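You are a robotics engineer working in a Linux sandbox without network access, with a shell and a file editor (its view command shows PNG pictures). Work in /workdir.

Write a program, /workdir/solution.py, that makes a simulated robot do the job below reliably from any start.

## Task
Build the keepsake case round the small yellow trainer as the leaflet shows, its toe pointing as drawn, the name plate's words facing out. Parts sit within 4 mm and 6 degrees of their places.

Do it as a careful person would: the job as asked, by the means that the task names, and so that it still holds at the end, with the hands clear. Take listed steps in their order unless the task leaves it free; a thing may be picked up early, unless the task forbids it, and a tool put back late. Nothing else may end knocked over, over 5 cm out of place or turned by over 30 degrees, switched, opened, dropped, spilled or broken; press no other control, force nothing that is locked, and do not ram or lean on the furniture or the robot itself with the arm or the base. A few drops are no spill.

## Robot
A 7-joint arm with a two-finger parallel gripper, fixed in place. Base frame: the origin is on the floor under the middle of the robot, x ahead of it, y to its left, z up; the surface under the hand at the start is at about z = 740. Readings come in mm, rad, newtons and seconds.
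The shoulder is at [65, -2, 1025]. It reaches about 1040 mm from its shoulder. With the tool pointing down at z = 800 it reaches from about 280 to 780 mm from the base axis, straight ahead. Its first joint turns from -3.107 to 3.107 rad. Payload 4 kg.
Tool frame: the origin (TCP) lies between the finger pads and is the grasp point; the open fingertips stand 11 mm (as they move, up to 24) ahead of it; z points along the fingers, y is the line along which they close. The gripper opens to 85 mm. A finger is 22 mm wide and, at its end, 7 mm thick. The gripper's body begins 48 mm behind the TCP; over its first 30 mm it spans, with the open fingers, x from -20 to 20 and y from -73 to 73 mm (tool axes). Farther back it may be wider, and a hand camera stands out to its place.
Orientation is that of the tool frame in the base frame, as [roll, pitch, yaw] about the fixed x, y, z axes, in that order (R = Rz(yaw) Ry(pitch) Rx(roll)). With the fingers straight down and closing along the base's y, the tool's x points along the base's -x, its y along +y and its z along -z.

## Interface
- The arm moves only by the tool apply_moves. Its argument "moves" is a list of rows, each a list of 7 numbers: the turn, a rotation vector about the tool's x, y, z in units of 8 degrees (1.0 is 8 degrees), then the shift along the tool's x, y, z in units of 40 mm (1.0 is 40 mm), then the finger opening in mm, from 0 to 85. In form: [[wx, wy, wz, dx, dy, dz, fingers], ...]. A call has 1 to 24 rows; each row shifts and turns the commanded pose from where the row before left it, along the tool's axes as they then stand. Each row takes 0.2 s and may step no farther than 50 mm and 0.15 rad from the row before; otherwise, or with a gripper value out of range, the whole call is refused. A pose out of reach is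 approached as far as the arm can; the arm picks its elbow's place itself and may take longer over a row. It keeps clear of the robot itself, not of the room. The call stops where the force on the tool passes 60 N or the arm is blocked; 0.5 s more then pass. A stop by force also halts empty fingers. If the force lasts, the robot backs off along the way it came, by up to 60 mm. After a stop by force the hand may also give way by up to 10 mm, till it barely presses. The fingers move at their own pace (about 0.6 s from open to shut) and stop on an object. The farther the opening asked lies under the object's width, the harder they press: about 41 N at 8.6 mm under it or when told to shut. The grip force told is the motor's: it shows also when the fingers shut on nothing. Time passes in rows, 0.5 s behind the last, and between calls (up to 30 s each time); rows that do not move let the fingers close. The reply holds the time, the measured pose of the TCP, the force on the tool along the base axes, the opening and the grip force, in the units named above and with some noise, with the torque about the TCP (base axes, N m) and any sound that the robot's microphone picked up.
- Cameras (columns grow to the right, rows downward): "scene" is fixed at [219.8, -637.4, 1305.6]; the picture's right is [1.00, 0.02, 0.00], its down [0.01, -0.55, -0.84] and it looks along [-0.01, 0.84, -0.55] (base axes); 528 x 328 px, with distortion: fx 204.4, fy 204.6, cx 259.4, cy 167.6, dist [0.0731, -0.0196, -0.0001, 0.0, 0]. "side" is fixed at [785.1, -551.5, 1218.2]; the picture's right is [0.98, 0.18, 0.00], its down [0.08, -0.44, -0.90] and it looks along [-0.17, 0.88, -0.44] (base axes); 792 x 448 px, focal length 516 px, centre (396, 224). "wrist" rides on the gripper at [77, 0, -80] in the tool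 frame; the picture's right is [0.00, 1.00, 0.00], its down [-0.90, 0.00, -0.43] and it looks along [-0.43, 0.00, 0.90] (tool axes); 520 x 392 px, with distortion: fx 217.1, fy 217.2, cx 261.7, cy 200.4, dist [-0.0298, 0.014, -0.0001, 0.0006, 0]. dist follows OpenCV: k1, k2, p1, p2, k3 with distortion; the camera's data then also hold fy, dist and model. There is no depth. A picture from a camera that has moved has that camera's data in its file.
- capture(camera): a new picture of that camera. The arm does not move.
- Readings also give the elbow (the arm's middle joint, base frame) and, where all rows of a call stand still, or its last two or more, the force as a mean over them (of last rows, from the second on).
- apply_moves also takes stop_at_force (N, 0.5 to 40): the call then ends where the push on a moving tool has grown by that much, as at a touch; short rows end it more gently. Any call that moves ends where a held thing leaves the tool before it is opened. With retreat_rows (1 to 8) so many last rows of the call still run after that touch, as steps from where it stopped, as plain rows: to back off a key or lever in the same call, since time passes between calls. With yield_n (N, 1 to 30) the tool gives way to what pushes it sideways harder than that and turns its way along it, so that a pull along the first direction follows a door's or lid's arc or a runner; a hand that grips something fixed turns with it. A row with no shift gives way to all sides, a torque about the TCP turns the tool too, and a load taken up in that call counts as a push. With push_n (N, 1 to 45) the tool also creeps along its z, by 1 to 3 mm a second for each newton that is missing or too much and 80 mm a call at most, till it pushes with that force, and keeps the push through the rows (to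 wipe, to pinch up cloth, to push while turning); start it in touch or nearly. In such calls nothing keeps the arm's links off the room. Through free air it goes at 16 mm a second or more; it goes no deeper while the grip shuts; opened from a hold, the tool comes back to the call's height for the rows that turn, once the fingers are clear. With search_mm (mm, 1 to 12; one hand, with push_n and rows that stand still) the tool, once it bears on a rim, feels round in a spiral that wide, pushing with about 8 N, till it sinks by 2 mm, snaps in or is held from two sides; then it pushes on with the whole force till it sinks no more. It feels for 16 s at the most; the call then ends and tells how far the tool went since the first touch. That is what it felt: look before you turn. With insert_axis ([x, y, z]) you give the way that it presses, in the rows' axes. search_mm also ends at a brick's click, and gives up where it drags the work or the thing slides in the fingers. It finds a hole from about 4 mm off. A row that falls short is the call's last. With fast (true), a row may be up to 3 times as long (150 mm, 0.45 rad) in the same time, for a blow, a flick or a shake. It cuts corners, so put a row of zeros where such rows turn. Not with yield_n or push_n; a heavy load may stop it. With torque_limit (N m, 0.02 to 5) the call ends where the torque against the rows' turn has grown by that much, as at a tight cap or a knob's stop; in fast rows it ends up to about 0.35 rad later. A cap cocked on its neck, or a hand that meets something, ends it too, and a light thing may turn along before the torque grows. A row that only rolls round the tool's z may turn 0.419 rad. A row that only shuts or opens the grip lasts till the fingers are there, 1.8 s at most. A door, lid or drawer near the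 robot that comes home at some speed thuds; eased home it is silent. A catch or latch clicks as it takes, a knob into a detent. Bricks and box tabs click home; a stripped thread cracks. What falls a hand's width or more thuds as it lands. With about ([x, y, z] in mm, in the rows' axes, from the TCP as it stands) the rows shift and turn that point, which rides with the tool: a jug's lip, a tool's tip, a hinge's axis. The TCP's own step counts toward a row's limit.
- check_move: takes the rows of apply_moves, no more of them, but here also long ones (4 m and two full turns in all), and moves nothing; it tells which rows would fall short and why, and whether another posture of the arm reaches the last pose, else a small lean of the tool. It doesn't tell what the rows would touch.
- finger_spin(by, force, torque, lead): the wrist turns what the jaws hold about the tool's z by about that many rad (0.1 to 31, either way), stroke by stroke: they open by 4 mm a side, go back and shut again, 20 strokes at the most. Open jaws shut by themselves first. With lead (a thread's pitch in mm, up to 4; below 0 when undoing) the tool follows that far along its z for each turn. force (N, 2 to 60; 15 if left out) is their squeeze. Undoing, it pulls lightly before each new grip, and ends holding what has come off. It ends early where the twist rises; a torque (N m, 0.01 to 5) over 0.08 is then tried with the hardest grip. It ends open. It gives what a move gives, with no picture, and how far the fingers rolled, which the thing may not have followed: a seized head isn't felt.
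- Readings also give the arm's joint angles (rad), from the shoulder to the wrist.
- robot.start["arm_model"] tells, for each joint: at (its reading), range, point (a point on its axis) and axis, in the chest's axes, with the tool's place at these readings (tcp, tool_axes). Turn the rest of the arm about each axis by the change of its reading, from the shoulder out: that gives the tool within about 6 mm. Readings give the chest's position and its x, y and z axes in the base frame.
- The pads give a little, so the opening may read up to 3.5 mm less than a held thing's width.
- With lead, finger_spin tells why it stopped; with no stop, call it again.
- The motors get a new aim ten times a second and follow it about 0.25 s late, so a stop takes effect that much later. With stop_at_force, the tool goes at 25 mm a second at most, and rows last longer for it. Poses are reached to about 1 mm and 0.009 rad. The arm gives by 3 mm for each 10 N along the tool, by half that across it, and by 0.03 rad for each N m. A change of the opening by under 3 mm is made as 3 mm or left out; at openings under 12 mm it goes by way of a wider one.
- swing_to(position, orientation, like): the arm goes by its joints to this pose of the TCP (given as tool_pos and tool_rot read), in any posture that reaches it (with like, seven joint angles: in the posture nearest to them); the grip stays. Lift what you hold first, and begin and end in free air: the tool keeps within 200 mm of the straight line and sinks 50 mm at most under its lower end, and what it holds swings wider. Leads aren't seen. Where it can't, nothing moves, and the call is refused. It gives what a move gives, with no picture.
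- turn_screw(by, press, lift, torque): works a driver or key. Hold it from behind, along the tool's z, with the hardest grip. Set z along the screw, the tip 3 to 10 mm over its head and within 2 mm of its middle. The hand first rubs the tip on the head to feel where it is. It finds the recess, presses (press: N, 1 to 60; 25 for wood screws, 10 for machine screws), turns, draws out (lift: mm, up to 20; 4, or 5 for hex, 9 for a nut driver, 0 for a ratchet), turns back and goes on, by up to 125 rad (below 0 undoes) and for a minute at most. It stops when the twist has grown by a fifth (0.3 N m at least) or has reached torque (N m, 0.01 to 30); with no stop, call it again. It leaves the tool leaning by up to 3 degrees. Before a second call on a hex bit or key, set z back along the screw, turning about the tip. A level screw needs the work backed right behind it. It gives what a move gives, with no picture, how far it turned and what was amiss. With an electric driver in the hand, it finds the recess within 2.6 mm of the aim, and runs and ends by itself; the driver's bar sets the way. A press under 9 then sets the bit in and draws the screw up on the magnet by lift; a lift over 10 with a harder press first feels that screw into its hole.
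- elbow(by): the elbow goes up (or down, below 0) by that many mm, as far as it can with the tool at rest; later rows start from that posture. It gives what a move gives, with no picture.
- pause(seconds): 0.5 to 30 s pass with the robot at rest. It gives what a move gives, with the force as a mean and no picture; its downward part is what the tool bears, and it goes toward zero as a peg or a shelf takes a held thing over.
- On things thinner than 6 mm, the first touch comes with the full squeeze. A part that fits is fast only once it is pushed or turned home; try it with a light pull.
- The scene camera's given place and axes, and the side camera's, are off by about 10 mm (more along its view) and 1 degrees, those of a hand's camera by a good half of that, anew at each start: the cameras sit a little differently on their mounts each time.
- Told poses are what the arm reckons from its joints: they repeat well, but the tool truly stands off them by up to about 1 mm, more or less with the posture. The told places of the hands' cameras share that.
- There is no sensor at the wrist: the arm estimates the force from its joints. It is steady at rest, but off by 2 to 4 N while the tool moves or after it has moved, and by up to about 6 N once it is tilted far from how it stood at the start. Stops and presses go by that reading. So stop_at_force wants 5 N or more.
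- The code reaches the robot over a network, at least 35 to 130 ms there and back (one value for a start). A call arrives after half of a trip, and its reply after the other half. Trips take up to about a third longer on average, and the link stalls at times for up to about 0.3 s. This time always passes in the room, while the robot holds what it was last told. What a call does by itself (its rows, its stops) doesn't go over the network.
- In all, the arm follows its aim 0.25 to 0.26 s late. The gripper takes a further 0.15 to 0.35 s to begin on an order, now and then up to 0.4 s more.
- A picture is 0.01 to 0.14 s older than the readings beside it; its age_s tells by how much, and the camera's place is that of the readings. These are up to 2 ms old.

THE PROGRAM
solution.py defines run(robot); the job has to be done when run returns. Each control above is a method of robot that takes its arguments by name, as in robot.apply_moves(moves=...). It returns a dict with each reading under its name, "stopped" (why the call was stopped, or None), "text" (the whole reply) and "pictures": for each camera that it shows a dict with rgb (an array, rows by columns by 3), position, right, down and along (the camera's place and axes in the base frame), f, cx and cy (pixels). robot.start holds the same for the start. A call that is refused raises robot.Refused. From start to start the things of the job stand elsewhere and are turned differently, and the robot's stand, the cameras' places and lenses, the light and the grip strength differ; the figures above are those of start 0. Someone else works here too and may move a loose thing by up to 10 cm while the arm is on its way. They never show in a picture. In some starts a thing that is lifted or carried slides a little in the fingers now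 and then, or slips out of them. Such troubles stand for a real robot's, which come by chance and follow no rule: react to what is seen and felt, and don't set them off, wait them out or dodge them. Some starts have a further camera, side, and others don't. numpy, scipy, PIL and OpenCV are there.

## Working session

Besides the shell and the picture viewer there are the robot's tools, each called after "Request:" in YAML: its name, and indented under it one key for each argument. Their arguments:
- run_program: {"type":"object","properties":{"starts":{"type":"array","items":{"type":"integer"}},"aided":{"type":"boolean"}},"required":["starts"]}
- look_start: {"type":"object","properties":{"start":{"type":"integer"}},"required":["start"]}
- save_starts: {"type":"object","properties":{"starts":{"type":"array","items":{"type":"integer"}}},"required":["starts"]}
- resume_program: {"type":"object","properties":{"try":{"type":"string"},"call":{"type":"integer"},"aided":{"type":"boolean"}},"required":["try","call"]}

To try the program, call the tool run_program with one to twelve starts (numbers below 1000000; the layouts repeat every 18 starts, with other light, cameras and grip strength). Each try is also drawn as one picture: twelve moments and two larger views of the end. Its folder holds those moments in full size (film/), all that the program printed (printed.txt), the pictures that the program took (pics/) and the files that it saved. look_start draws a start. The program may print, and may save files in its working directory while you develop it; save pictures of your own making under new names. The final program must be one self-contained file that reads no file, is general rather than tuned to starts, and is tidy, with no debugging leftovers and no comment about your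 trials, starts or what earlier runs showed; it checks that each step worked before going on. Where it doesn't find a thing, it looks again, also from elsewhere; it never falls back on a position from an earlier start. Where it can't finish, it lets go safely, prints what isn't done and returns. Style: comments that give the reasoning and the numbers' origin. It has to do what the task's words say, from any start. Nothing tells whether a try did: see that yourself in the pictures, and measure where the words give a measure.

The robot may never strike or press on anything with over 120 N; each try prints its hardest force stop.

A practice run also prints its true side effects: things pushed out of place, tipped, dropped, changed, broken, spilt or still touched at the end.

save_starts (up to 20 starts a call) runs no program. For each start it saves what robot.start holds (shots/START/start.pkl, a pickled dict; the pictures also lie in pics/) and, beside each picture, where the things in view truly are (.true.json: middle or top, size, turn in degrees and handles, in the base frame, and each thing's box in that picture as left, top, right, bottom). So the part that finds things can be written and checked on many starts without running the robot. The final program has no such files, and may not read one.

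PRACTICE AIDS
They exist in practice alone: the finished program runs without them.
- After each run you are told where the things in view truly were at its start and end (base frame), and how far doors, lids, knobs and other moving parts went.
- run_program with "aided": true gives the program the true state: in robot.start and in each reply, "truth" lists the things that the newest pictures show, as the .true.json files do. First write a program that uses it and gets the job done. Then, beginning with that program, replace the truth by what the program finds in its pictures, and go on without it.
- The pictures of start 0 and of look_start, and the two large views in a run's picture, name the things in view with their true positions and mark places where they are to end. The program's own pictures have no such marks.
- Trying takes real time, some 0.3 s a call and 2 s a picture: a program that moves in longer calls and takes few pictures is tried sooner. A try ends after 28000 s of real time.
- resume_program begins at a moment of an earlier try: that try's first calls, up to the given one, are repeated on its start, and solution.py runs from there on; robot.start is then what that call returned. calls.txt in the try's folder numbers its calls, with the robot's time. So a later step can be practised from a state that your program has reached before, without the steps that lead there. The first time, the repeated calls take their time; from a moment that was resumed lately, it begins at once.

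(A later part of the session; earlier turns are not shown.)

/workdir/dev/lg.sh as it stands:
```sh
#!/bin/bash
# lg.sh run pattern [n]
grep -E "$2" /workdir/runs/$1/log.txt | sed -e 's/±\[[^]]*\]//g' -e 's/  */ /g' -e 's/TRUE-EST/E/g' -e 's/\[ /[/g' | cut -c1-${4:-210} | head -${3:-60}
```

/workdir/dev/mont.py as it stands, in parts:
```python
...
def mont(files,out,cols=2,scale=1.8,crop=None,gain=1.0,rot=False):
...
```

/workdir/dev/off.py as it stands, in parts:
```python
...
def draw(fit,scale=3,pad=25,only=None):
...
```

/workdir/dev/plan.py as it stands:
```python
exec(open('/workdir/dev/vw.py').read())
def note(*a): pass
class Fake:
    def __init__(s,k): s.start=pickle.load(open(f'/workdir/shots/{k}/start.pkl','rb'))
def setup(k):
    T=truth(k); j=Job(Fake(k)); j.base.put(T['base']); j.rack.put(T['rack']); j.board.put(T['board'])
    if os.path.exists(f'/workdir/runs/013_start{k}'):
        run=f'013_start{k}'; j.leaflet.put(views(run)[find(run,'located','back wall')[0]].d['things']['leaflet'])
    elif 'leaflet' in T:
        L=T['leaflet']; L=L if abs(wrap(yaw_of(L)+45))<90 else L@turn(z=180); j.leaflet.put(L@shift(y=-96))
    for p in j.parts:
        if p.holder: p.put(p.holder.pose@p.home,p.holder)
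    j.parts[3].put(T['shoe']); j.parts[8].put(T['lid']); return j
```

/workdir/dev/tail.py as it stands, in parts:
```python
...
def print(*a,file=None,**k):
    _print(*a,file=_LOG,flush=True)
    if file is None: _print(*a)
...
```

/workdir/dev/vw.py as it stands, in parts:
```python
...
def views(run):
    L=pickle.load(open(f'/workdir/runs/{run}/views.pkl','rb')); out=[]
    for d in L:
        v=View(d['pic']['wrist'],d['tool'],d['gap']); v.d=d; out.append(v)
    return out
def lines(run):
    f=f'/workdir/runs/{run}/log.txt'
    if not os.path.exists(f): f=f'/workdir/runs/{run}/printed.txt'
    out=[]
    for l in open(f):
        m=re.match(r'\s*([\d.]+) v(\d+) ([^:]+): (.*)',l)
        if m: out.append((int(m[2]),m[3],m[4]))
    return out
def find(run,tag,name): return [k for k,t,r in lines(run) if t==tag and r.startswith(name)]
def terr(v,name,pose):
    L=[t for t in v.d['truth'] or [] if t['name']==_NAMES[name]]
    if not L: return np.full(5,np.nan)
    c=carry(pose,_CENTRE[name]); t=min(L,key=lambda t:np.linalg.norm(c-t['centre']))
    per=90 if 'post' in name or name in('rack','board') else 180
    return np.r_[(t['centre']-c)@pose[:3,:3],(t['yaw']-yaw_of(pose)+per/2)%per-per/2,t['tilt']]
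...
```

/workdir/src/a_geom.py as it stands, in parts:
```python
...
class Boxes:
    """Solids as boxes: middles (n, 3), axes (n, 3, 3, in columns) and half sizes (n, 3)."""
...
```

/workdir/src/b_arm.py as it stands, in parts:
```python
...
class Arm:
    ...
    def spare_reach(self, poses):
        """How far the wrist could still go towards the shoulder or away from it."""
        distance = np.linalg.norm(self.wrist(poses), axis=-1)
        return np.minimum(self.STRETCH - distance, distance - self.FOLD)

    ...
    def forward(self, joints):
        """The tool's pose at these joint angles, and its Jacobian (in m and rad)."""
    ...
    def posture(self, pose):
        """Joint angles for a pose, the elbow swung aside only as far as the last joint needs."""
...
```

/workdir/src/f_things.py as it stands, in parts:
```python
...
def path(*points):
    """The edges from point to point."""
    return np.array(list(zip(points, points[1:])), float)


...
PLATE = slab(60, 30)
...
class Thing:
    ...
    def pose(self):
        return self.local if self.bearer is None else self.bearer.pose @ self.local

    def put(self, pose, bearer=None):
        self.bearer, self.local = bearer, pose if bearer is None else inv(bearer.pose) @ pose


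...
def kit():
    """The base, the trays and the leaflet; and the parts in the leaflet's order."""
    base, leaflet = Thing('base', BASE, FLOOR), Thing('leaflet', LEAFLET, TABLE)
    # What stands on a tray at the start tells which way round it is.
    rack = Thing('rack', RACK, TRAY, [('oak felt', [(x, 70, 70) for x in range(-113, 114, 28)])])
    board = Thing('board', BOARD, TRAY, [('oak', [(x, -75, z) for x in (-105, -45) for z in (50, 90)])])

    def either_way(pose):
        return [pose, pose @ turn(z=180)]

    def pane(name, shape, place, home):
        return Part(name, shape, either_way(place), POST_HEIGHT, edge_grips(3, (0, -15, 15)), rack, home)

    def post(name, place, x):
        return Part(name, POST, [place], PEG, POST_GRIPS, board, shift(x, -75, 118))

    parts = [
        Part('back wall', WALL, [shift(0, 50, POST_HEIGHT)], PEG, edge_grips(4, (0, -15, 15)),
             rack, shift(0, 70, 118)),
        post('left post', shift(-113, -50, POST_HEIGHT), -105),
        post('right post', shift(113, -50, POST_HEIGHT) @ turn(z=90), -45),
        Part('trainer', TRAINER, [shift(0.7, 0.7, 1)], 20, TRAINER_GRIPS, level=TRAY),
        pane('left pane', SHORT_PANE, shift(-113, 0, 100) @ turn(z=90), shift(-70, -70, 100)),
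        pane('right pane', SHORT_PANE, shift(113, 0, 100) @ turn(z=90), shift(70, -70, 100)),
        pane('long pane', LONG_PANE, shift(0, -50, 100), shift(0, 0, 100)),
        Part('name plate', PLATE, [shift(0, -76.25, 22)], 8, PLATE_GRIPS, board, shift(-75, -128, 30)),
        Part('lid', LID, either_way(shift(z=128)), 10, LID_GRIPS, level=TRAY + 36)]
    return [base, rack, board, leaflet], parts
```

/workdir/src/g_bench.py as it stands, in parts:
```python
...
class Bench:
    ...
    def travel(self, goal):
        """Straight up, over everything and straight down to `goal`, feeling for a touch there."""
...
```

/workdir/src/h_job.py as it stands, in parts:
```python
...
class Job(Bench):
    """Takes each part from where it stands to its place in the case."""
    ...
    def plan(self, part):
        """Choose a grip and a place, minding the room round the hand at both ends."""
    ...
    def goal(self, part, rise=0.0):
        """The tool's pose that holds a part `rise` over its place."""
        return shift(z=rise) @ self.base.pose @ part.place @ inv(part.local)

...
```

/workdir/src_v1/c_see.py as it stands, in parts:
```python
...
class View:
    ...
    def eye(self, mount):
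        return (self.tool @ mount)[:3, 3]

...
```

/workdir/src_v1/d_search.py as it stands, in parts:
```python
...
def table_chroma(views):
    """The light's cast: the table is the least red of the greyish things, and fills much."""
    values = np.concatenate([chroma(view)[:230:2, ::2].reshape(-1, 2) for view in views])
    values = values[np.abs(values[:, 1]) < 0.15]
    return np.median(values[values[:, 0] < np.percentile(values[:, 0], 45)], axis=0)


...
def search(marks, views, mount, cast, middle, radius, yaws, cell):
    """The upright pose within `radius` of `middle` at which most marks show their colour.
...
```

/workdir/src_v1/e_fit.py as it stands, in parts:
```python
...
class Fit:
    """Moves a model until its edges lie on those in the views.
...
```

View /workdir/runs/014_start31/film.png

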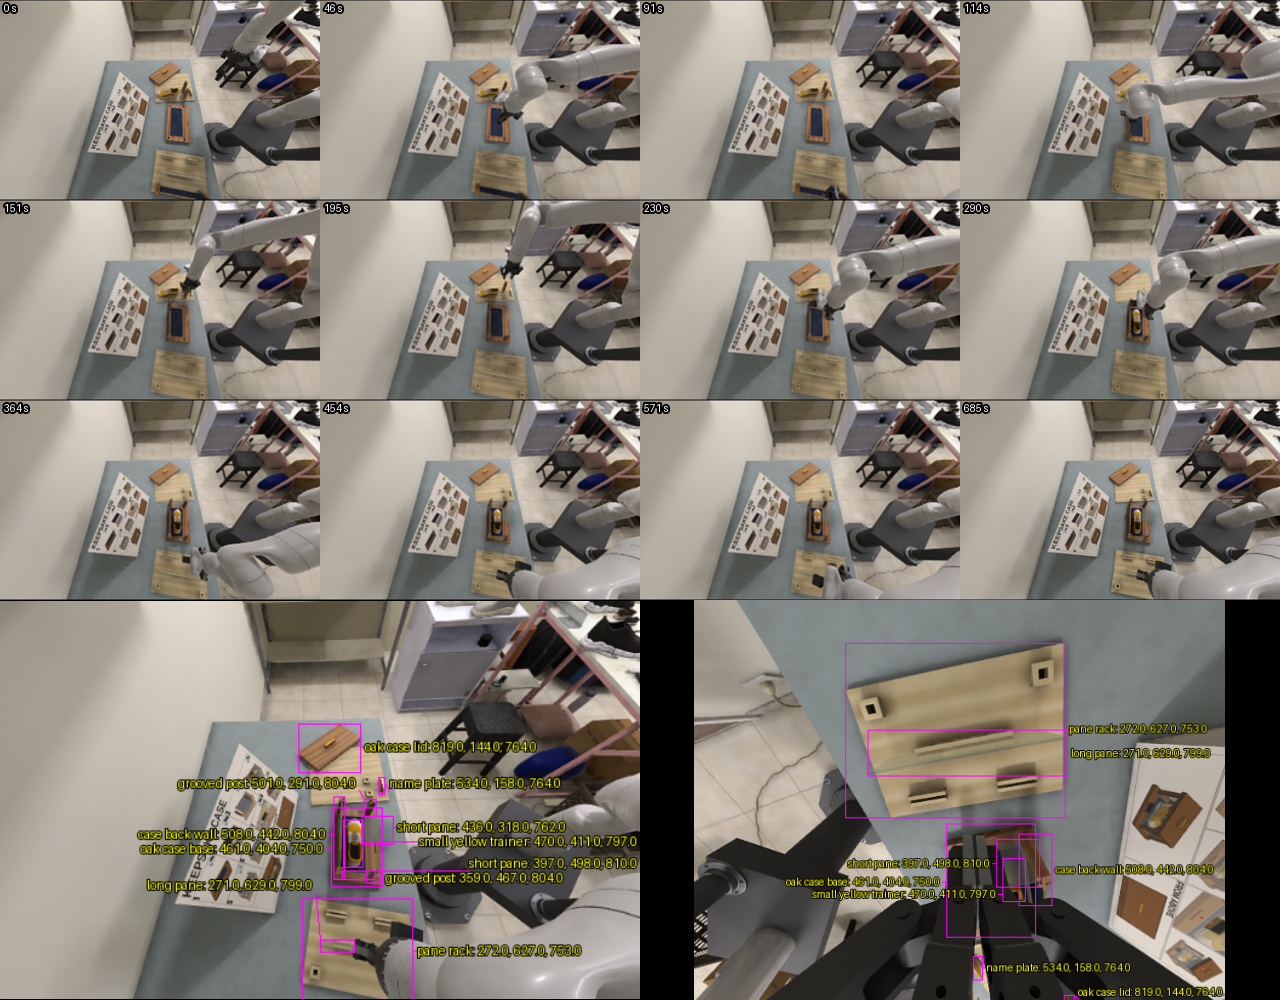

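```bash
cd /workdir && cat > dev/t.py <<'EOF'
exec(open('/workdir/dev/vw.py').read())
ims=[]
for run in ('014_start18','014_start21','014_start25','014_start26','014_start33','014_start34'):
  V=views(run); M=V[-1].d['mount']
  for k in find(run,'gripped','name plate')[-1:]+find(run,'in hand','name plate')[:1] if run[-2:]=='34' else find(run,'gripped','name plate')[:1]+find(run,'in hand','name plate')[:1]:
    v=V[k]; p=v.d['things']['name plate']
    f=Fit(PLATE.edges,PLATE.solids,p,Boxes(),[v],M,p,(1e-3,)*6)
    im=draw(f,scale=3,pad=18)[0]; e=terr(v,'name plate',p); cv2.putText(im,'%s %d %s'%(run[-2:],k,e.round(1)),(2,14),0,.5,(0,255,255),1); ims.append(im)
mont(ims,'/tmp/a.png',4,1)
EOF
python3 dev/t.py
```

```text
(no output)
```

View /tmp/a.png

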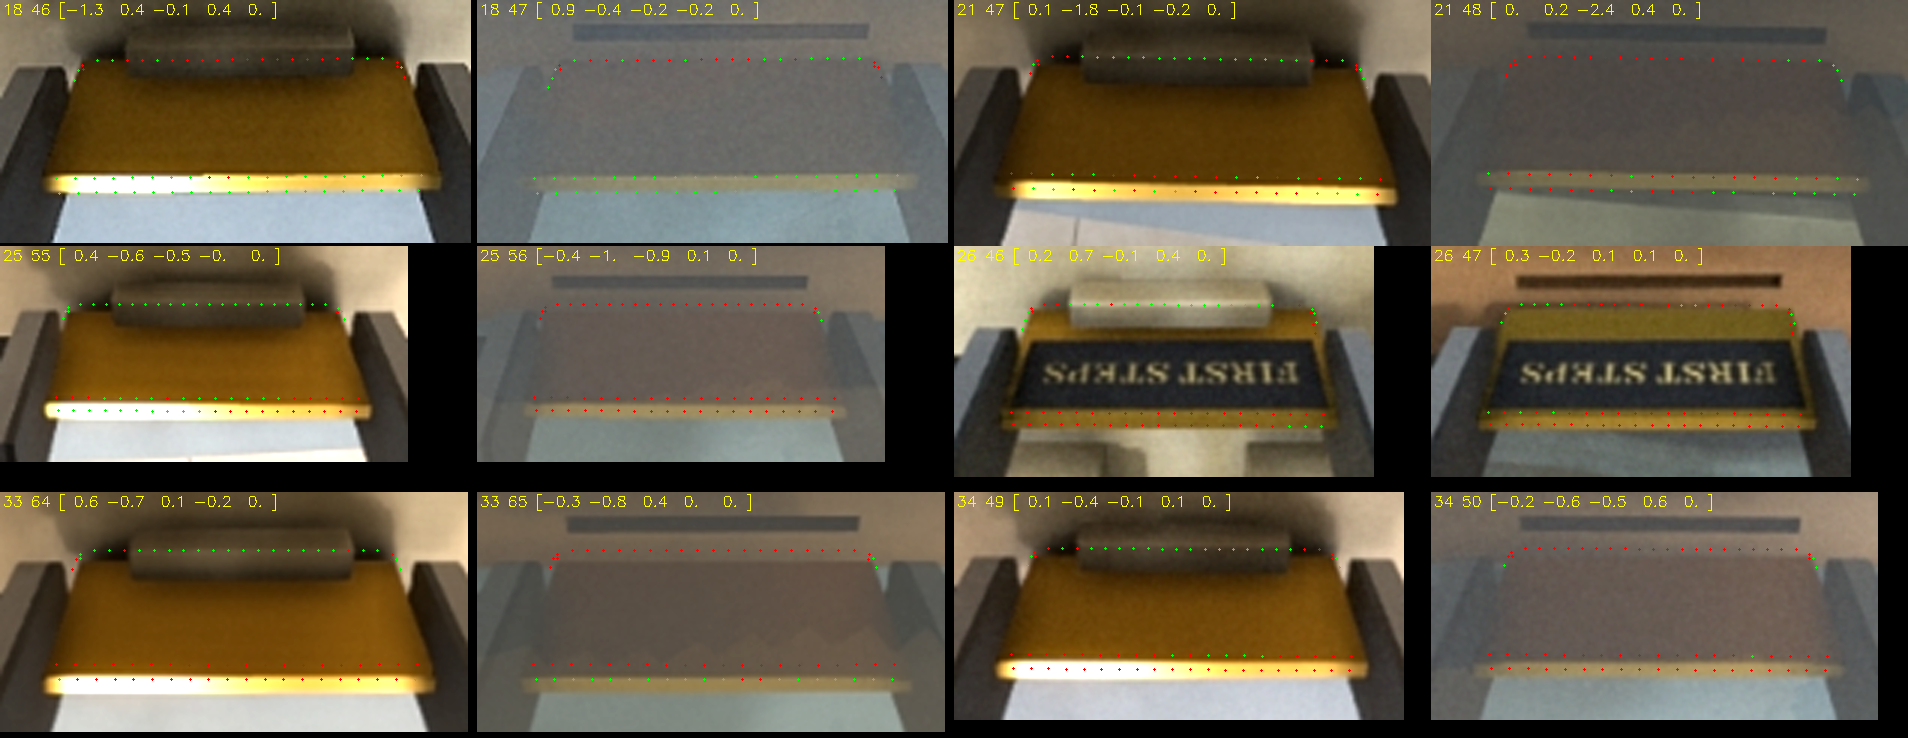

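```bash
cd /workdir && cat > dev/slides.py <<'EOF'
exec(open('/workdir/dev/vw.py').read())
for run in sys.argv[1:]:
    run=os.path.basename(run); V=views(run); g=None
    for k,t,r in lines(run):
        if t not in('gripped','in hand'): continue
        name=V[k].d['held'][0]; e=terr(V[k],name,V[k].d['things'][name])
        if t=='gripped': g=e; continue
        d=e-g
        if np.abs(d[:3]).max()>1.9 or abs(d[3])>1.5 or abs(d[4])>1: print(run,k,name,'change',d.round(1),'|',re.search(r'\[.*?\]',r)[0])
EOF
python3 dev/slides.py runs/013_* runs/014_*; dev/lg.sh 014_start33 "." 900 220 | grep -A9 "plan: lid" | sed -n 1,22p
```

```text
013_start0 16 left post change [-0.   1.9 -0.2  0.1  0. ] | [-0.9  0.1  1.   0.   0.1 -0.1]
013_start11 72 lid change [-0.9  0.5  0.5  0.1 -4. ] | [-0.3  0.2 -0.3  0.2  0.2 -0.1]
013_start12 57 lid change [-0.8  0.6 -0.1  0.1 -4. ] | [-1.1 -0.   0.6  0.1  0.9  0.3]
013_start2 16 left post change [ 0.3  0.8 -3.  -0.7  0. ] | [-0.7  0.2  2.4  0.1  0.7 -0. ]
013_start2 17 left post change [ 0.3  1.1 -3.8 -0.7  0. ] | [-0.2  0.2  2.8  0.1  0.3 -0. ]
013_start2 18 left post change [ 0.7  0.6 -4.  -0.7  0. ] | [0.2 0.2 2.7 0.1 1.3 0. ]
013_start2 19 left post change [ 0.8  0.9 -4.  -0.1  0. ] | [ 0.5  0.2  2.4 -0.   2.  -0. ]
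013_start5 58 lid change [-0.2  0.6  0.1 -0.1 -4. ] | [ 0.1  0.1 -0.  -0.   0.1 -0. ]
014_start18 16 left post change [ 2.7 -1.2 -0.5 -0.4  0. ] | [ 0.03  0.    0.1  -0.    0.43  0.  ]
014_start18 47 name plate change [ 2.2 -0.7 -0.1 -0.6  0. ] | [ 2.81 -0.   -2.59  0.    2.37  0.  ]
014_start18 54 lid change [-1.4 -0.6  0.9 -0.6 -4. ] | [-0.04 -0.   -0.03 -0.    0.05 -0.  ]
014_start21 11 back wall change [ 1.1  1.1 -4.1  0.1  0. ] | [ 0.42  0.    3.93  0.   -0.3  -0.  ]
014_start21 16 left post change [ 0.   2.1 -0.2 -0.5  0. ] | [ 0.14  0.   -0.12  0.    0.01  0.  ]
014_start21 27 trainer change [ 1.5  0.1 -0.9  0.   2. ] | [-5.37 -0.    8.95 -0.    5.33  0.  ]
014_start21 38 right pane change [ 1.2  0.8 -2.5 -0.4  0. ] | [ 0.47 -0.   -2.82  0.    0.97  0.  ]
014_start21 48 name plate change [-0.1  1.9 -2.3  0.6  0. ] | [ 3.6   0.   -1.16 -0.    2.18  0.  ]
014_start21 49 name plate change [ 0.6 -2.9 -5.1 -0.1  2. ] | [ 4.41  0.   -2.24  0.    3.81 -0.  ]
014_start25 17 left post change [ 4.6 -0.1  1.3  0.8  7. ] | [ 0.38 -0.   -0.3   0.   -6.29  0.  ]
014_start26 21 right post change [ 0.6 -2.3 -0.6  0.1 -1. ] | [-0.17 -0.    0.24 -0.    0.26  0.  ]
014_start26 48 name plate change [ 0.9  6.  -3.4  0.5  9. ] | [ 1.95 -0.    1.98 -0.   10.32  0.  ]
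014_start31 11 back wall change [ 0.3  0.3 -8.9  0.   0. ] | [-1.02 -0.    6.52 -0.    0.08  0.  ]
014_start31 27 trainer change [ 0.9  3.  -0.4  1.9  1. ] | [ 5.83 -0.    4.95  0.    2.27 -0.  ]
014_start34 11 back wall change [ 0.1 -0.4 -3.5 -0.1  0. ] | [ 0.17 -0.    2.   -0.   -0.16 -0.  ]
014_start34 21 right post change [-0.1  0.3 -2.4  1.2  0. ] | [-0.14 -0.    2.58  0.    0.82  0.  ]
014_start34 32 left pane change [-0.3 -0.1 -3.1  0.6  0. ] | [ 1.35 -0.   -0.4  -0.   -0.48 -0.  ]
 728.4 v68 plan: lid 1.3 [0. 0. 6.65 180. 0. 0. ]
 737.8 v69 before the grip: lid {sup 0.90/0.88 n349 d [-0.1 -0.1 0.1 -0.2 -0.1 -0. ] E[-0.7 -0.9 -0.3 yaw 0.4 tilt 0]} {sup 0.81/0.75 n91 d [-0.2 -0.2 -0. -0.1 0. 0.1] E[-0.6 -0.7 -0.3 yaw 0.3 tilt 0]}
 743.7 v70 gripped: lid 14.1 [-0.27 0. -0.84 -0. -0.15 -0. ] {sup 0.95/0.94 n41 d [-0.2 -0. 0.1 -0. -0.2 -0.2] E[-0.1 0.0 -0.2 yaw -0.6 tilt 0]} believed E[-0.3 0.1 -0.3 yaw -0.4 tilt 0]
 750.9 v71 confirm: base {sup 0.54/0.50 n26 d [0.5 -0.7 0.1 0. 0. 0.1] E[-1.2 1.6 -0.6 yaw -0.3 tilt 0]}
 761.1 v73 twins: base [0.66, 0.36]
 761.1 v73 found again: base {sup 0.66/0.66 n95 d [1.2 -0.7 0.1 0. 0. 1.1] E[4.7 1.4 -0.3 yaw 0.2 tilt 0]}
 765.2 v74 confirm: base {sup 0.58/0.58 n26 d [-1.1 -0.2 -0. 0. 0. 0.4] E[5.7 1.5 -0.3 yaw -0.2 tilt 0]}
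 765.2 v74 plan: lid 1.1 [0. 0. 6.65 180. 0. 0. ]
 770.2 v75 in hand: lid [-0.03 -0. 0.02 -0. -0.05 0. ] {sup 0.93/0.91 n41 d [-0.2 -0.1 0.1 -0.1 -0.2 -0. ] E[-0.5 -0.8 0.5 yaw 0.1 tilt 0]} believed E[-0.8 -0.8 0.4 yaw 0.1 tilt 0]
 775.2 v75 entry: lid (0, 0) 5.1 [-1. 0.1 3. ]
 [apply_moves] 777.0 stopped=stopped in row 4: the force on the tool changed by as much as was asked; the commanded pose now lies on the row's line, as far along as the tool got sound=None F=[-1.5, 0.1, 2.9] gap=14.1
 777.0 v75 home: lid 5.1 [-1.5 0.1 2.9]
 782.6 v75 entry: lid [1.3 0. ] 5.1 [-1.4 1.2 -0.9]
 [apply_moves] 784.3 stopped=stopped in row 4: the force on the tool changed by as much as was asked; the commanded pose now lies on the row's line, as far along as the tool got sound=None F=[-1.5, 1.4, 1.3] gap=14.1
 784.3 v75 home: lid 5.1 [-1.5 1.4 1.3]
 789.9 v75 entry: lid [0.65 1.13] 5.1 [-0.2 0.7 -0.7]
 [apply_moves] 791.7 stopped=stopped in row 4: the force on the tool changed by as much as was asked; the commanded pose now lies on the row's line, as far along as the tool got sound=None F=[-0.4, 0.5, 1.7] gap=14.1
```

```bash
cd /workdir && cat >> dev/plan.py <<'EOF'
def state(run,k):
    """a Job as it was at view k"""
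    n=int(run.split('start')[1]); V=views(run); v=V[k]; j=Job(Fake(n%18)); j.mount=v.d['mount']; a=j.arm
    a.reading=dict(a.reading,tool_pos=v.tool[:3,3],tool_rot=Rotation.from_matrix(v.tool[:3,:3]).as_euler('xyz'),finger_gap=v.d['gap']); a.reading['joint angles']=a.posture(v.tool); a.aim=v.tool
    T=v.d['things']
    for t in j.things:
        if t.name in T: t.put(T[t.name])
    for p in j.parts:
        if v.d['held'] and v.d['held'][0]==p.name:
            p.put(p.pose,a); p.grip=min(p.grips,key=lambda g:np.abs(g.pose@p.local-np.eye(4)).sum())
        elif any(np.linalg.norm((j.base.pose@q-p.pose)[:3,3])<5 for q in p.places): p.put(p.pose,j.base)
        elif p.holder: p.put(p.pose,p.holder)
    j.cast=table_chroma(V[:4]); return j,V
EOF
cat > dev/t.py <<'EOF'
exec(open('/workdir/dev/plan.py').read())
print(Fake(2).start['arm_model']['range'])
for run,name in (('014_start20','right post'),('014_start22','right post'),('014_start25','trainer')):
    j,V=state(run,find(run,'gripped',name)[0]); a=j.arm; p=j.held; j.plan(p)
    def line(*poses,**k):
        if poses: a.aim=poses[-1]; a.reading['joint angles']=a.posture(a.aim)
    def swing(pose,joints):
        j0=a.reading['joint angles']; P=np.array([a.forward(q)[0][:3,3] for q in np.linspace(j0,joints,20)])
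        d=P-P[0]; u=d[-1]/np.linalg.norm(d[-1]); 
        print(run,'from',np.round(j0,2),'to',joints.round(2),'pos',a.aim[:3,3].round(),pose[:3,3].round(),'miss',np.linalg.norm(a.forward(joints)[0][:3,3]-pose[:3,3]).round(1),'spare',a.spare_reach(pose).round(),'bulge',np.linalg.norm(d-np.outer(d@u,u),axis=1).max().round(),'sag',(min(P[0,2],P[-1,2])-P[:,2].min()).round())
        a.aim=pose; a.reading['joint angles']=joints
    a.line=line; a.swing=swing
    j.travel(j.goal(p,p.entry+j.HOVER))
EOF
python3 dev/t.py; dev/lg.sh 014_start25 "trainer|Trouble" 30 150 | sed -n 5,30p
```

```text
[[-3.05433, 3.05433], [-2.19911, 2.19911], [-3.05433, 3.05433], [0.03491, 2.53073], [-3.05433, 3.05433], [-2.04204, 2.04204], [-3.05433, 3.05433]]
014_start20 from [ 0.05  0.98  0.    0.42 -0.14  1.85 -0.88] to [ 0.67  0.97 -0.    0.43  0.16  1.66  2.03] pos [ 682.   73. 1007.] [ 622.  387. 1007.] miss 0.3 spare 10.0 bulge 20.0 sag 5.0
014_start22 from [ 0.18  0.98  0.    0.42 -0.14  1.85 -0.9 ] to [ 0.74  0.97 -0.    0.44  0.16  1.67  1.95] pos [ 669.  151. 1007.] [ 591.  422. 1007.] miss 0.3 spare 10.0 bulge 15.0 sag 4.0
014_start25 from [ 0.22  1.03 -0.    0.42  0.06  1.8   2.07] to [ 0.57  0.99  0.    0.51 -0.07  1.54 -0.97] pos [689. 124. 971.] [635. 393. 970.] miss 0.1 spare 16.0 bulge 14.0 sag 2.0
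 394.3 v25 twins: trainer [0.89, 0.48]
 394.3 v25 located: trainer {sup 0.89/0.89 n209 d [-0. -0. 0.1 0. 0. 0. ] E[0.2 -0.0 -1.2 yaw 0.2 tilt 0]}
 394.3 v25 plan: trainer 2.8 [-74.93 0. 67.82 -123.66 -123.66 7.56]
 404.1 v26 before the grip: trainer {sup 0.84/0.84 n303 d [0.2 0. -0.3 0. 0. 0.1] E[0.1 -0.1 -0.9 yaw 0.1 tilt 0]} {sup 0.79/0.75 n94 d [0.3 -0. -0.4 
 410.3 v27 gripped: trainer 7.1 [-0.32 0. 0.68 -0. 0.09 -0. ] {sup 0.52/0.52 n88 d [-3.6 -0. 9.4 0.5 4.5 -0. ] E[1.3 3.7 9.0 yaw 0.8 tilt 0]} believed
 412.1 v27 plan: trainer 1.0 [-74.93 0. 67.82 -123.66 -123.66 7.56]
Trouble with the trainer: a swing was refused (it found no way there; nothing moved).
 415.1 v27 plan: trainer 1.0 [-74.93 0. 67.82 -123.66 -123.66 7.56]
Trouble with the trainer: a swing was refused (it found no way there; nothing moved).
 447.3 v29 twins: trainer [0.89, 0.45]
 447.3 v29 located: trainer {sup 0.89/0.87 n211 d [-0.1 -0. 0.4 0. 0. 0. ] E[-0.3 -0.7 -1.8 yaw -0.2 tilt 0]}
 447.3 v29 plan: trainer 2.7 [-74.93 0. 67.82 -123.66 -123.66 7.56]
 457.4 v30 before the grip: trainer {sup 0.82/0.81 n305 d [0.2 0.1 -0.5 0. 0. 0.1] E[-0.5 -0.8 -1.3 yaw -0.2 tilt 0]} {sup 0.77/0.77 n94 d [0.2 0.2 -0
 463.9 v31 gripped: trainer 7.1 [-0.71 -0. -0.25 -0. 0.2 -0. ] {sup 0.58/0.58 n88 d [-3.3 -0.3 10.6 0.3 5.5 -0.1] E[2.4 4.3 9.5 yaw 1.5 tilt 0]} belie
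 465.6 v31 plan: trainer 1.0 [-74.93 0. 67.82 -123.66 -123.66 7.56]
Trouble with the trainer: a swing was refused (it found no way there; nothing moved).
 468.2 v31 plan: trainer 1.0 [-74.93 0. 67.82 -123.66 -123.66 7.56]
Trouble with the trainer: a swing was refused (it found no way there; nothing moved).
 500.7 v33 twins: trainer [0.89, 0.52]
 500.7 v33 located: trainer {sup 0.89/0.89 n211 d [-0.1 -0. 0.2 0. 0. 0. ] E[0.1 -0.8 -1.9 yaw -0.2 tilt 0]}
 500.7 v33 plan: trainer 2.6 [-74.93 0. 67.82 -123.66 -123.66 7.56]
 510.8 v34 before the grip: trainer {sup 0.82/0.82 n305 d [0.2 0.1 -0.4 0. 0. 0.2] E[-0.1 -0.9 -1.5 yaw -0.4 tilt 0]} {sup 0.72/0.72 n94 d [0.4 0.3 -0
 517.0 v35 gripped: trainer 7.1 [0.06 0. -0.1 0. -0.1 0. ] {sup 0.66/0.66 n88 d [-2.2 -0.3 6.4 0.3 2.4 0.3] E[1.5 1.5 6.1 yaw 0.1 tilt 0]} believed E[
 518.7 v35 plan: trainer 1.0 [-74.93 0. 67.82 -123.66 -123.66 7.56]
 537.0 v36 in hand: trainer [-0.54 0. 2.28 -0. -3.71 -0. ] {sup 0.52/0.51 n89 d [-2.8 0.1 8.7 0.3 -1.3 -0.1] E[1.4 2.2 7.7 yaw -0.5 tilt 0]} believed 
 542.0 v36 entry: trainer (0, 0) 12.4 [0. -0.2 0.3]
```

```bash
cd /workdir && wc -l src/*.py dev/*.py && cat src/a_geom.py src/b_arm.py
```

```text
  144 src/a_geom.py
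  143 src/b_arm.py
   57 src/c_see.py
   76 src/d_search.py
  130 src/e_fit.py
  226 src/f_things.py
  229 src/g_bench.py
  299 src/h_job.py
   11 dev/cal0.py
   46 dev/cal1.py
    3 dev/ed.py
   43 dev/exp_mech.py
   22 dev/load5.py
   14 dev/mont.py
   64 dev/motion.py
   46 dev/off.py
   26 dev/plan.py
   21 dev/shoe3d.py
    9 dev/slides.py
   13 dev/t.py
   56 dev/tail.py
   42 dev/vis0.py
   28 dev/vw.py
 1748 total
"""Build the keepsake case round the trainer, in the leaflet's order.

Units are mm and degrees; a pose is a 4x4 matrix in the robot's base frame.
"""
import copy
import itertools

import cv2
import numpy as np
from scipy.ndimage import maximum_filter
from scipy.spatial.transform import Rotation


class Trouble(Exception):
    """A step didn't work; the text says what was seen or felt."""


# --------------------------------------------------------------------------- poses

def shift(x=0.0, y=0.0, z=0.0):
    pose = np.eye(4)
    pose[:3, 3] = x, y, z
    return pose


def turn(x=0.0, y=0.0, z=0.0):
    """The turn by a rotation vector in degrees."""
    pose = np.eye(4)
    pose[:3, :3] = cv2.Rodrigues(np.radians([x, y, z]))[0]
    return pose


def step(six):
    """A shift (mm) followed by a turn (degrees)."""
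    return shift(*six[:3]) @ turn(*six[3:])


def six_of(pose):
    """The inverse of step()."""
    return np.r_[pose[:3, 3], Rotation.from_matrix(pose[:3, :3]).as_rotvec(degrees=True)]


def inv(pose):
    return np.linalg.inv(pose)


def carry(pose, points):
    return np.asarray(points, float) @ pose[:3, :3].T + pose[:3, 3]


def yaw_of(pose):
    return np.degrees(np.arctan2(pose[1, 0], pose[0, 0]))


def wrap(angle):
    return (angle + 180.0) % 360.0 - 180.0


def pointing_down(heading, lean=0.0):
    """The tool with its camera's side (x) towards `heading`.

    A lean above 0 tips the fingers away from that side and lowers the camera.
    """
    return turn(z=heading) @ turn(x=180) @ turn(y=-lean)


# --------------------------------------------------------------------------- boxes

class Boxes:
    """Solids as boxes: middles (n, 3), axes (n, 3, 3, in columns) and half sizes (n, 3)."""

    def __init__(self, middle=(), axes=(), half=()):
        self.middle = np.reshape(middle, (-1, 3))
        self.axes = np.reshape(axes, (-1, 3, 3))
        self.half = np.reshape(half, (-1, 3))

    @staticmethod
    def of(*spans):
        """Boxes from (x0, x1, y0, y1, z0, z1)."""
        ends = np.array(spans, float).reshape(-1, 3, 2)
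        return Boxes(ends.mean(2), [np.eye(3)] * len(ends), np.ptp(ends, axis=2) / 2)

    def at(self, pose):
        return Boxes(carry(pose, self.middle), pose[:3, :3] @ self.axes, self.half)

    def __add__(self, other):
        return Boxes(np.r_[self.middle, other.middle], np.r_[self.axes, other.axes],
                     np.r_[self.half, other.half])

    @property
    def heights(self):
        """The lowest and the highest z."""
        reach = (np.abs(self.axes[:, 2]) * self.half).sum(1)
        return (self.middle[:, 2] - reach).min(), (self.middle[:, 2] + reach).max()

    def gap(self, other, far=60.0):
        """The least gap to other boxes, up to `far`, by separating axes (never too wide)."""
        apart = other.middle[None] - self.middle[:, None]
        sizes = np.linalg.norm(self.half, axis=1)[:, None] + np.linalg.norm(other.half, axis=1)
        i, j = np.nonzero(np.linalg.norm(apart, axis=2) < sizes + far)
        if not len(i):
            return far
        a, b = self.axes[i].transpose(0, 2, 1), other.axes[j].transpose(0, 2, 1)
        ways = np.concatenate([a, b, np.cross(a[:, :, None], b[:, None]).reshape(-1, 9, 3)], 1)
        length = np.linalg.norm(ways, axis=2)
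        gaps = (np.abs(np.einsum('nwk,nk->nw', ways, apart[i, j]))
                - np.einsum('nwa,na->nw', np.abs(ways @ self.axes[i]), self.half[i])
                - np.einsum('nwa,na->nw', np.abs(ways @ other.axes[j]), other.half[j]))
        gaps = np.where(length > 1e-3, gaps / np.maximum(length, 1e-3), -np.inf)
        return min(far, gaps.max(1).min())

    def hide(self, eye, points, slack=0.7):
        """Which points lie behind a box, seen from `eye`; the boxes are shrunk by `slack`."""
        start = np.einsum('bk,bka->ba', eye - self.middle, self.axes)[:, None]
        way = np.einsum('pk,bka->bpa', points - eye, self.axes)
        way = np.where(np.abs(way) < 1e-9, 1e-9, way)
        half = np.maximum(self.half - slack, 0.2)[:, None]
        one, two = (-half - start) / way, (half - start) / way
        enter, leave = np.minimum(one, two).max(2), np.maximum(one, two).min(2)
        return ((enter < leave) & (enter < 1) & (leave > 0)).any(0)


def fingertip(opening):
    """How far the tips stand ahead of the TCP: 24 mm shut and 11 mm open, along an arc."""
    return 24.0 - 13.0 * (opening / 85.0) ** 2


def fingers(opening):
    """The fingers, their links and the palm in the tool frame, measured in pictures of them."""
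    tip, pad = fingertip(opening), opening / 2
    wide = max(62.0, pad + 31)
    spans = [(-20, 20, -wide, wide, -100, -48)]
    for side in (-1, 1):
        spans += [(-11, 11, side * pad, side * (pad + 7.5), tip - 20, tip),
                  (-11, 11, side * pad, side * (pad + 14), tip - 38, tip - 20),
                  (-20, 20, side * (pad + 3), side * (pad + 31), -62, tip - 38)]
    return Boxes.of(*spans)


def hand(opening):
    """The fingers with what is behind them: the wrist, its plug and the camera."""
    return fingers(opening) + Boxes.of((-42, 42, -42, 42, -350, -95), (-53, -28, -18, 18, -120, -80),
                                       (35, 98, -24, 24, -160, -80))


# --------------------------------------------------------------------------- the arm

class Arm:
    """Moves the tool, and keeps the commanded pose (`aim`) that rows are relative to."""

    # The wrist joint lies 309.5 mm behind the TCP. The arm holds it 265 (folded) to 735 mm
    # (stretched) from the shoulder. The last joint ends at 3.05 rad; beyond 2.45 the arm starts
    # to swing its elbow.
    WRIST, FOLD, STRETCH, ROLL = 309.5, 272.0, 728.0, 2.45

    def __init__(self, robot):
        self.robot = robot
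        self.reading = robot.start
        self.aim = self.pose
        self.opening = 85.0
        model = robot.start['arm_model']
        chest = np.array(robot.start['chest axes']).T
        self.rest = np.array(model['at'])
        self.points = np.array(model['point']) @ chest.T + robot.start['chest position']
        self.axes = np.array(model['axis']) @ chest.T
        self.axes /= np.linalg.norm(self.axes, axis=1)[:, None]
        self.rest_pose = self.pose
        self.rest_pose[:3, 3] = chest @ model['tcp'] + robot.start['chest position']
        self.shoulder = np.r_[self.points[0, :2], self.points[1, 2]]

    @property
    def pose(self):
        pose = shift(*self.reading['tool_pos'])
        pose[:3, :3] = Rotation.from_euler('xyz', self.reading['tool_rot']).as_matrix()
        return pose

    @property
    def gap(self):
        return self.reading['finger_gap']

    @property
    def force(self):
        return np.array(self.reading['wrist_force'])

    # ---- reach

    def bearing(self, point):
        return np.degrees(np.arctan2(point[1] - self.shoulder[1], point[0] - self.shoulder[0]))

    def wrist(self, poses):
        """From the shoulder to the wrist joint, for one pose or an array of them."""
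        return poses[..., :3, 3] - self.WRIST * poses[..., :3, 2] - self.shoulder

    def spare_reach(self, poses):
        """How far the wrist could still go towards the shoulder or away from it."""
        distance = np.linalg.norm(self.wrist(poses), axis=-1)
        return np.minimum(self.STRETCH - distance, distance - self.FOLD)

    def roll(self, poses):
        """About where the last joint stands (degrees) with the elbow upright."""
        wrist = self.wrist(poses)
        return wrap(np.degrees(np.arctan2(poses[..., 0, 1], -poses[..., 1, 1])
                               - np.arctan2(wrist[..., 1], wrist[..., 0])))

    def strain(self, poses, rise):
        """A cost for working at poses and up to `rise` above them; infinite beyond the limits."""
        spare = np.minimum(self.spare_reach(poses), self.spare_reach(shift(z=rise) @ poses))
        roll = np.abs(self.roll(poses))
        cost = np.maximum(0, 30 - spare) / 8 + np.maximum(0, roll - 125) / 12 + roll / 300
        # Swinging the elbow relieves the last joint, but not when the arm is nearly straight.
        return np.where((spare < 0) | (roll > 168) | (roll > 155) & (spare < 40), np.inf, cost)

    def forward(self, joints):
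        """The tool's pose at these joint angles, and its Jacobian (in m and rad)."""
        moved, points, axes = np.eye(4), [], []
        for point, axis, angle in zip(self.points, self.axes, joints - self.rest):
            points.append(carry(moved, point))
            axes.append(moved[:3, :3] @ axis)
            moved = moved @ shift(*point) @ turn(*np.degrees(axis * angle)) @ shift(*-point)
        pose = moved @ self.rest_pose
        return pose, np.hstack([np.cross(axes, pose[:3, 3] - np.array(points)) / 1000, axes]).T

    def posture(self, pose):
        """Joint angles for a pose, the elbow swung aside only as far as the last joint needs."""
        roll, free, best = np.radians(self.roll(pose)), [0, 1, 3, 4, 5, 6], None
        joints = np.array([np.radians(self.bearing(pose[:3, 3])), 0.7, 0, 1.3, 0, 1.15, roll])
        for swivel in (0.0, 0.3, 0.6, 0.9):
            joints[2] = -swivel * np.sign(roll)
            for _ in range(40):
                now, jacobian = self.forward(joints)
                miss = np.r_[(pose[:3, 3] - now[:3, 3]) / 1000,
                             cv2.Rodrigues(pose[:3, :3] @ now[:3, :3].T)[0].ravel()]
                if np.abs(miss).max() < 1e-3:
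                    break
                jacobian = jacobian[:, free]
                change = jacobian.T @ np.linalg.solve(jacobian @ jacobian.T + 1e-4 * np.eye(6), miss)
                joints[free] += change * min(1.0, 0.3 / np.abs(change).max())
                joints[3] = max(joints[3], 0.1)
            if best is None or np.abs(miss).max() < 5e-3 and abs(joints[6]) < abs(best[6]):
                best = joints.copy()
            if abs(best[6]) < self.ROLL:
                break
        return best

    # ---- moves

    def swing(self, pose, joints=None):
        joints = self.posture(pose) if joints is None else joints
        try:
            self.reading = self.robot.swing_to(
                position=pose[:3, 3].tolist(), like=joints.tolist(),
                orientation=Rotation.from_matrix(pose[:3, :3]).as_euler('xyz').tolist())
        except self.robot.Refused as refusal:
            raise Trouble(f'a swing was refused ({refusal})')
        self.aim = self.pose if self.reading['stopped'] else pose
        return self.reading['stopped']

    def line(self, *poses, speed=100.0, **options):
        """Go straight from pose to pose at `speed` mm/s; returns why it was stopped, if it was."""
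        rows, aims = [], [self.aim]
        for pose in poses:
            whole = six_of(inv(aims[-1]) @ pose)
            # A row lasts 0.2 s. Turns count as if at an arm of 170 mm, which is 3 mm a degree.
            length = max(np.linalg.norm(whole[:3]), 3 * np.linalg.norm(whole[3:]))
            count, start = max(1, int(np.ceil(length / (0.2 * speed)))), aims[-1]
            for k in range(1, count + 1):
                aims.append(start @ step(whole * k / count))
                row = six_of(inv(aims[-2]) @ aims[-1])
                rows.append([*(row[3:] / 8).tolist(), *(row[:3] / 40).tolist(), self.opening])
        for first in range(0, len(rows), 24):
            self.reading = self.robot.apply_moves(moves=rows[first:first + 24], **options)
            if self.reading['stopped']:
                # After a stop the robot aims at the point of the way that the tool has come to.
                way = [start @ step(share * six_of(inv(start) @ end))
                       for start, end in zip(aims, aims[1:]) for share in np.arange(0, 1, 0.05)]
                self.aim = min(way, key=lambda aim, at=self.pose: np.linalg.norm(aim[:3, 3] - at[:3, 3]))
                return self.reading['stopped']
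        self.aim = aims[-1]
        return None

    def fingers(self, opening):
        self.opening = float(opening)
        self.reading = self.robot.apply_moves(moves=[[0, 0, 0, 0, 0, 0, self.opening]])

    def rest_a_moment(self):
        self.reading = self.robot.pause(seconds=0.5)
```

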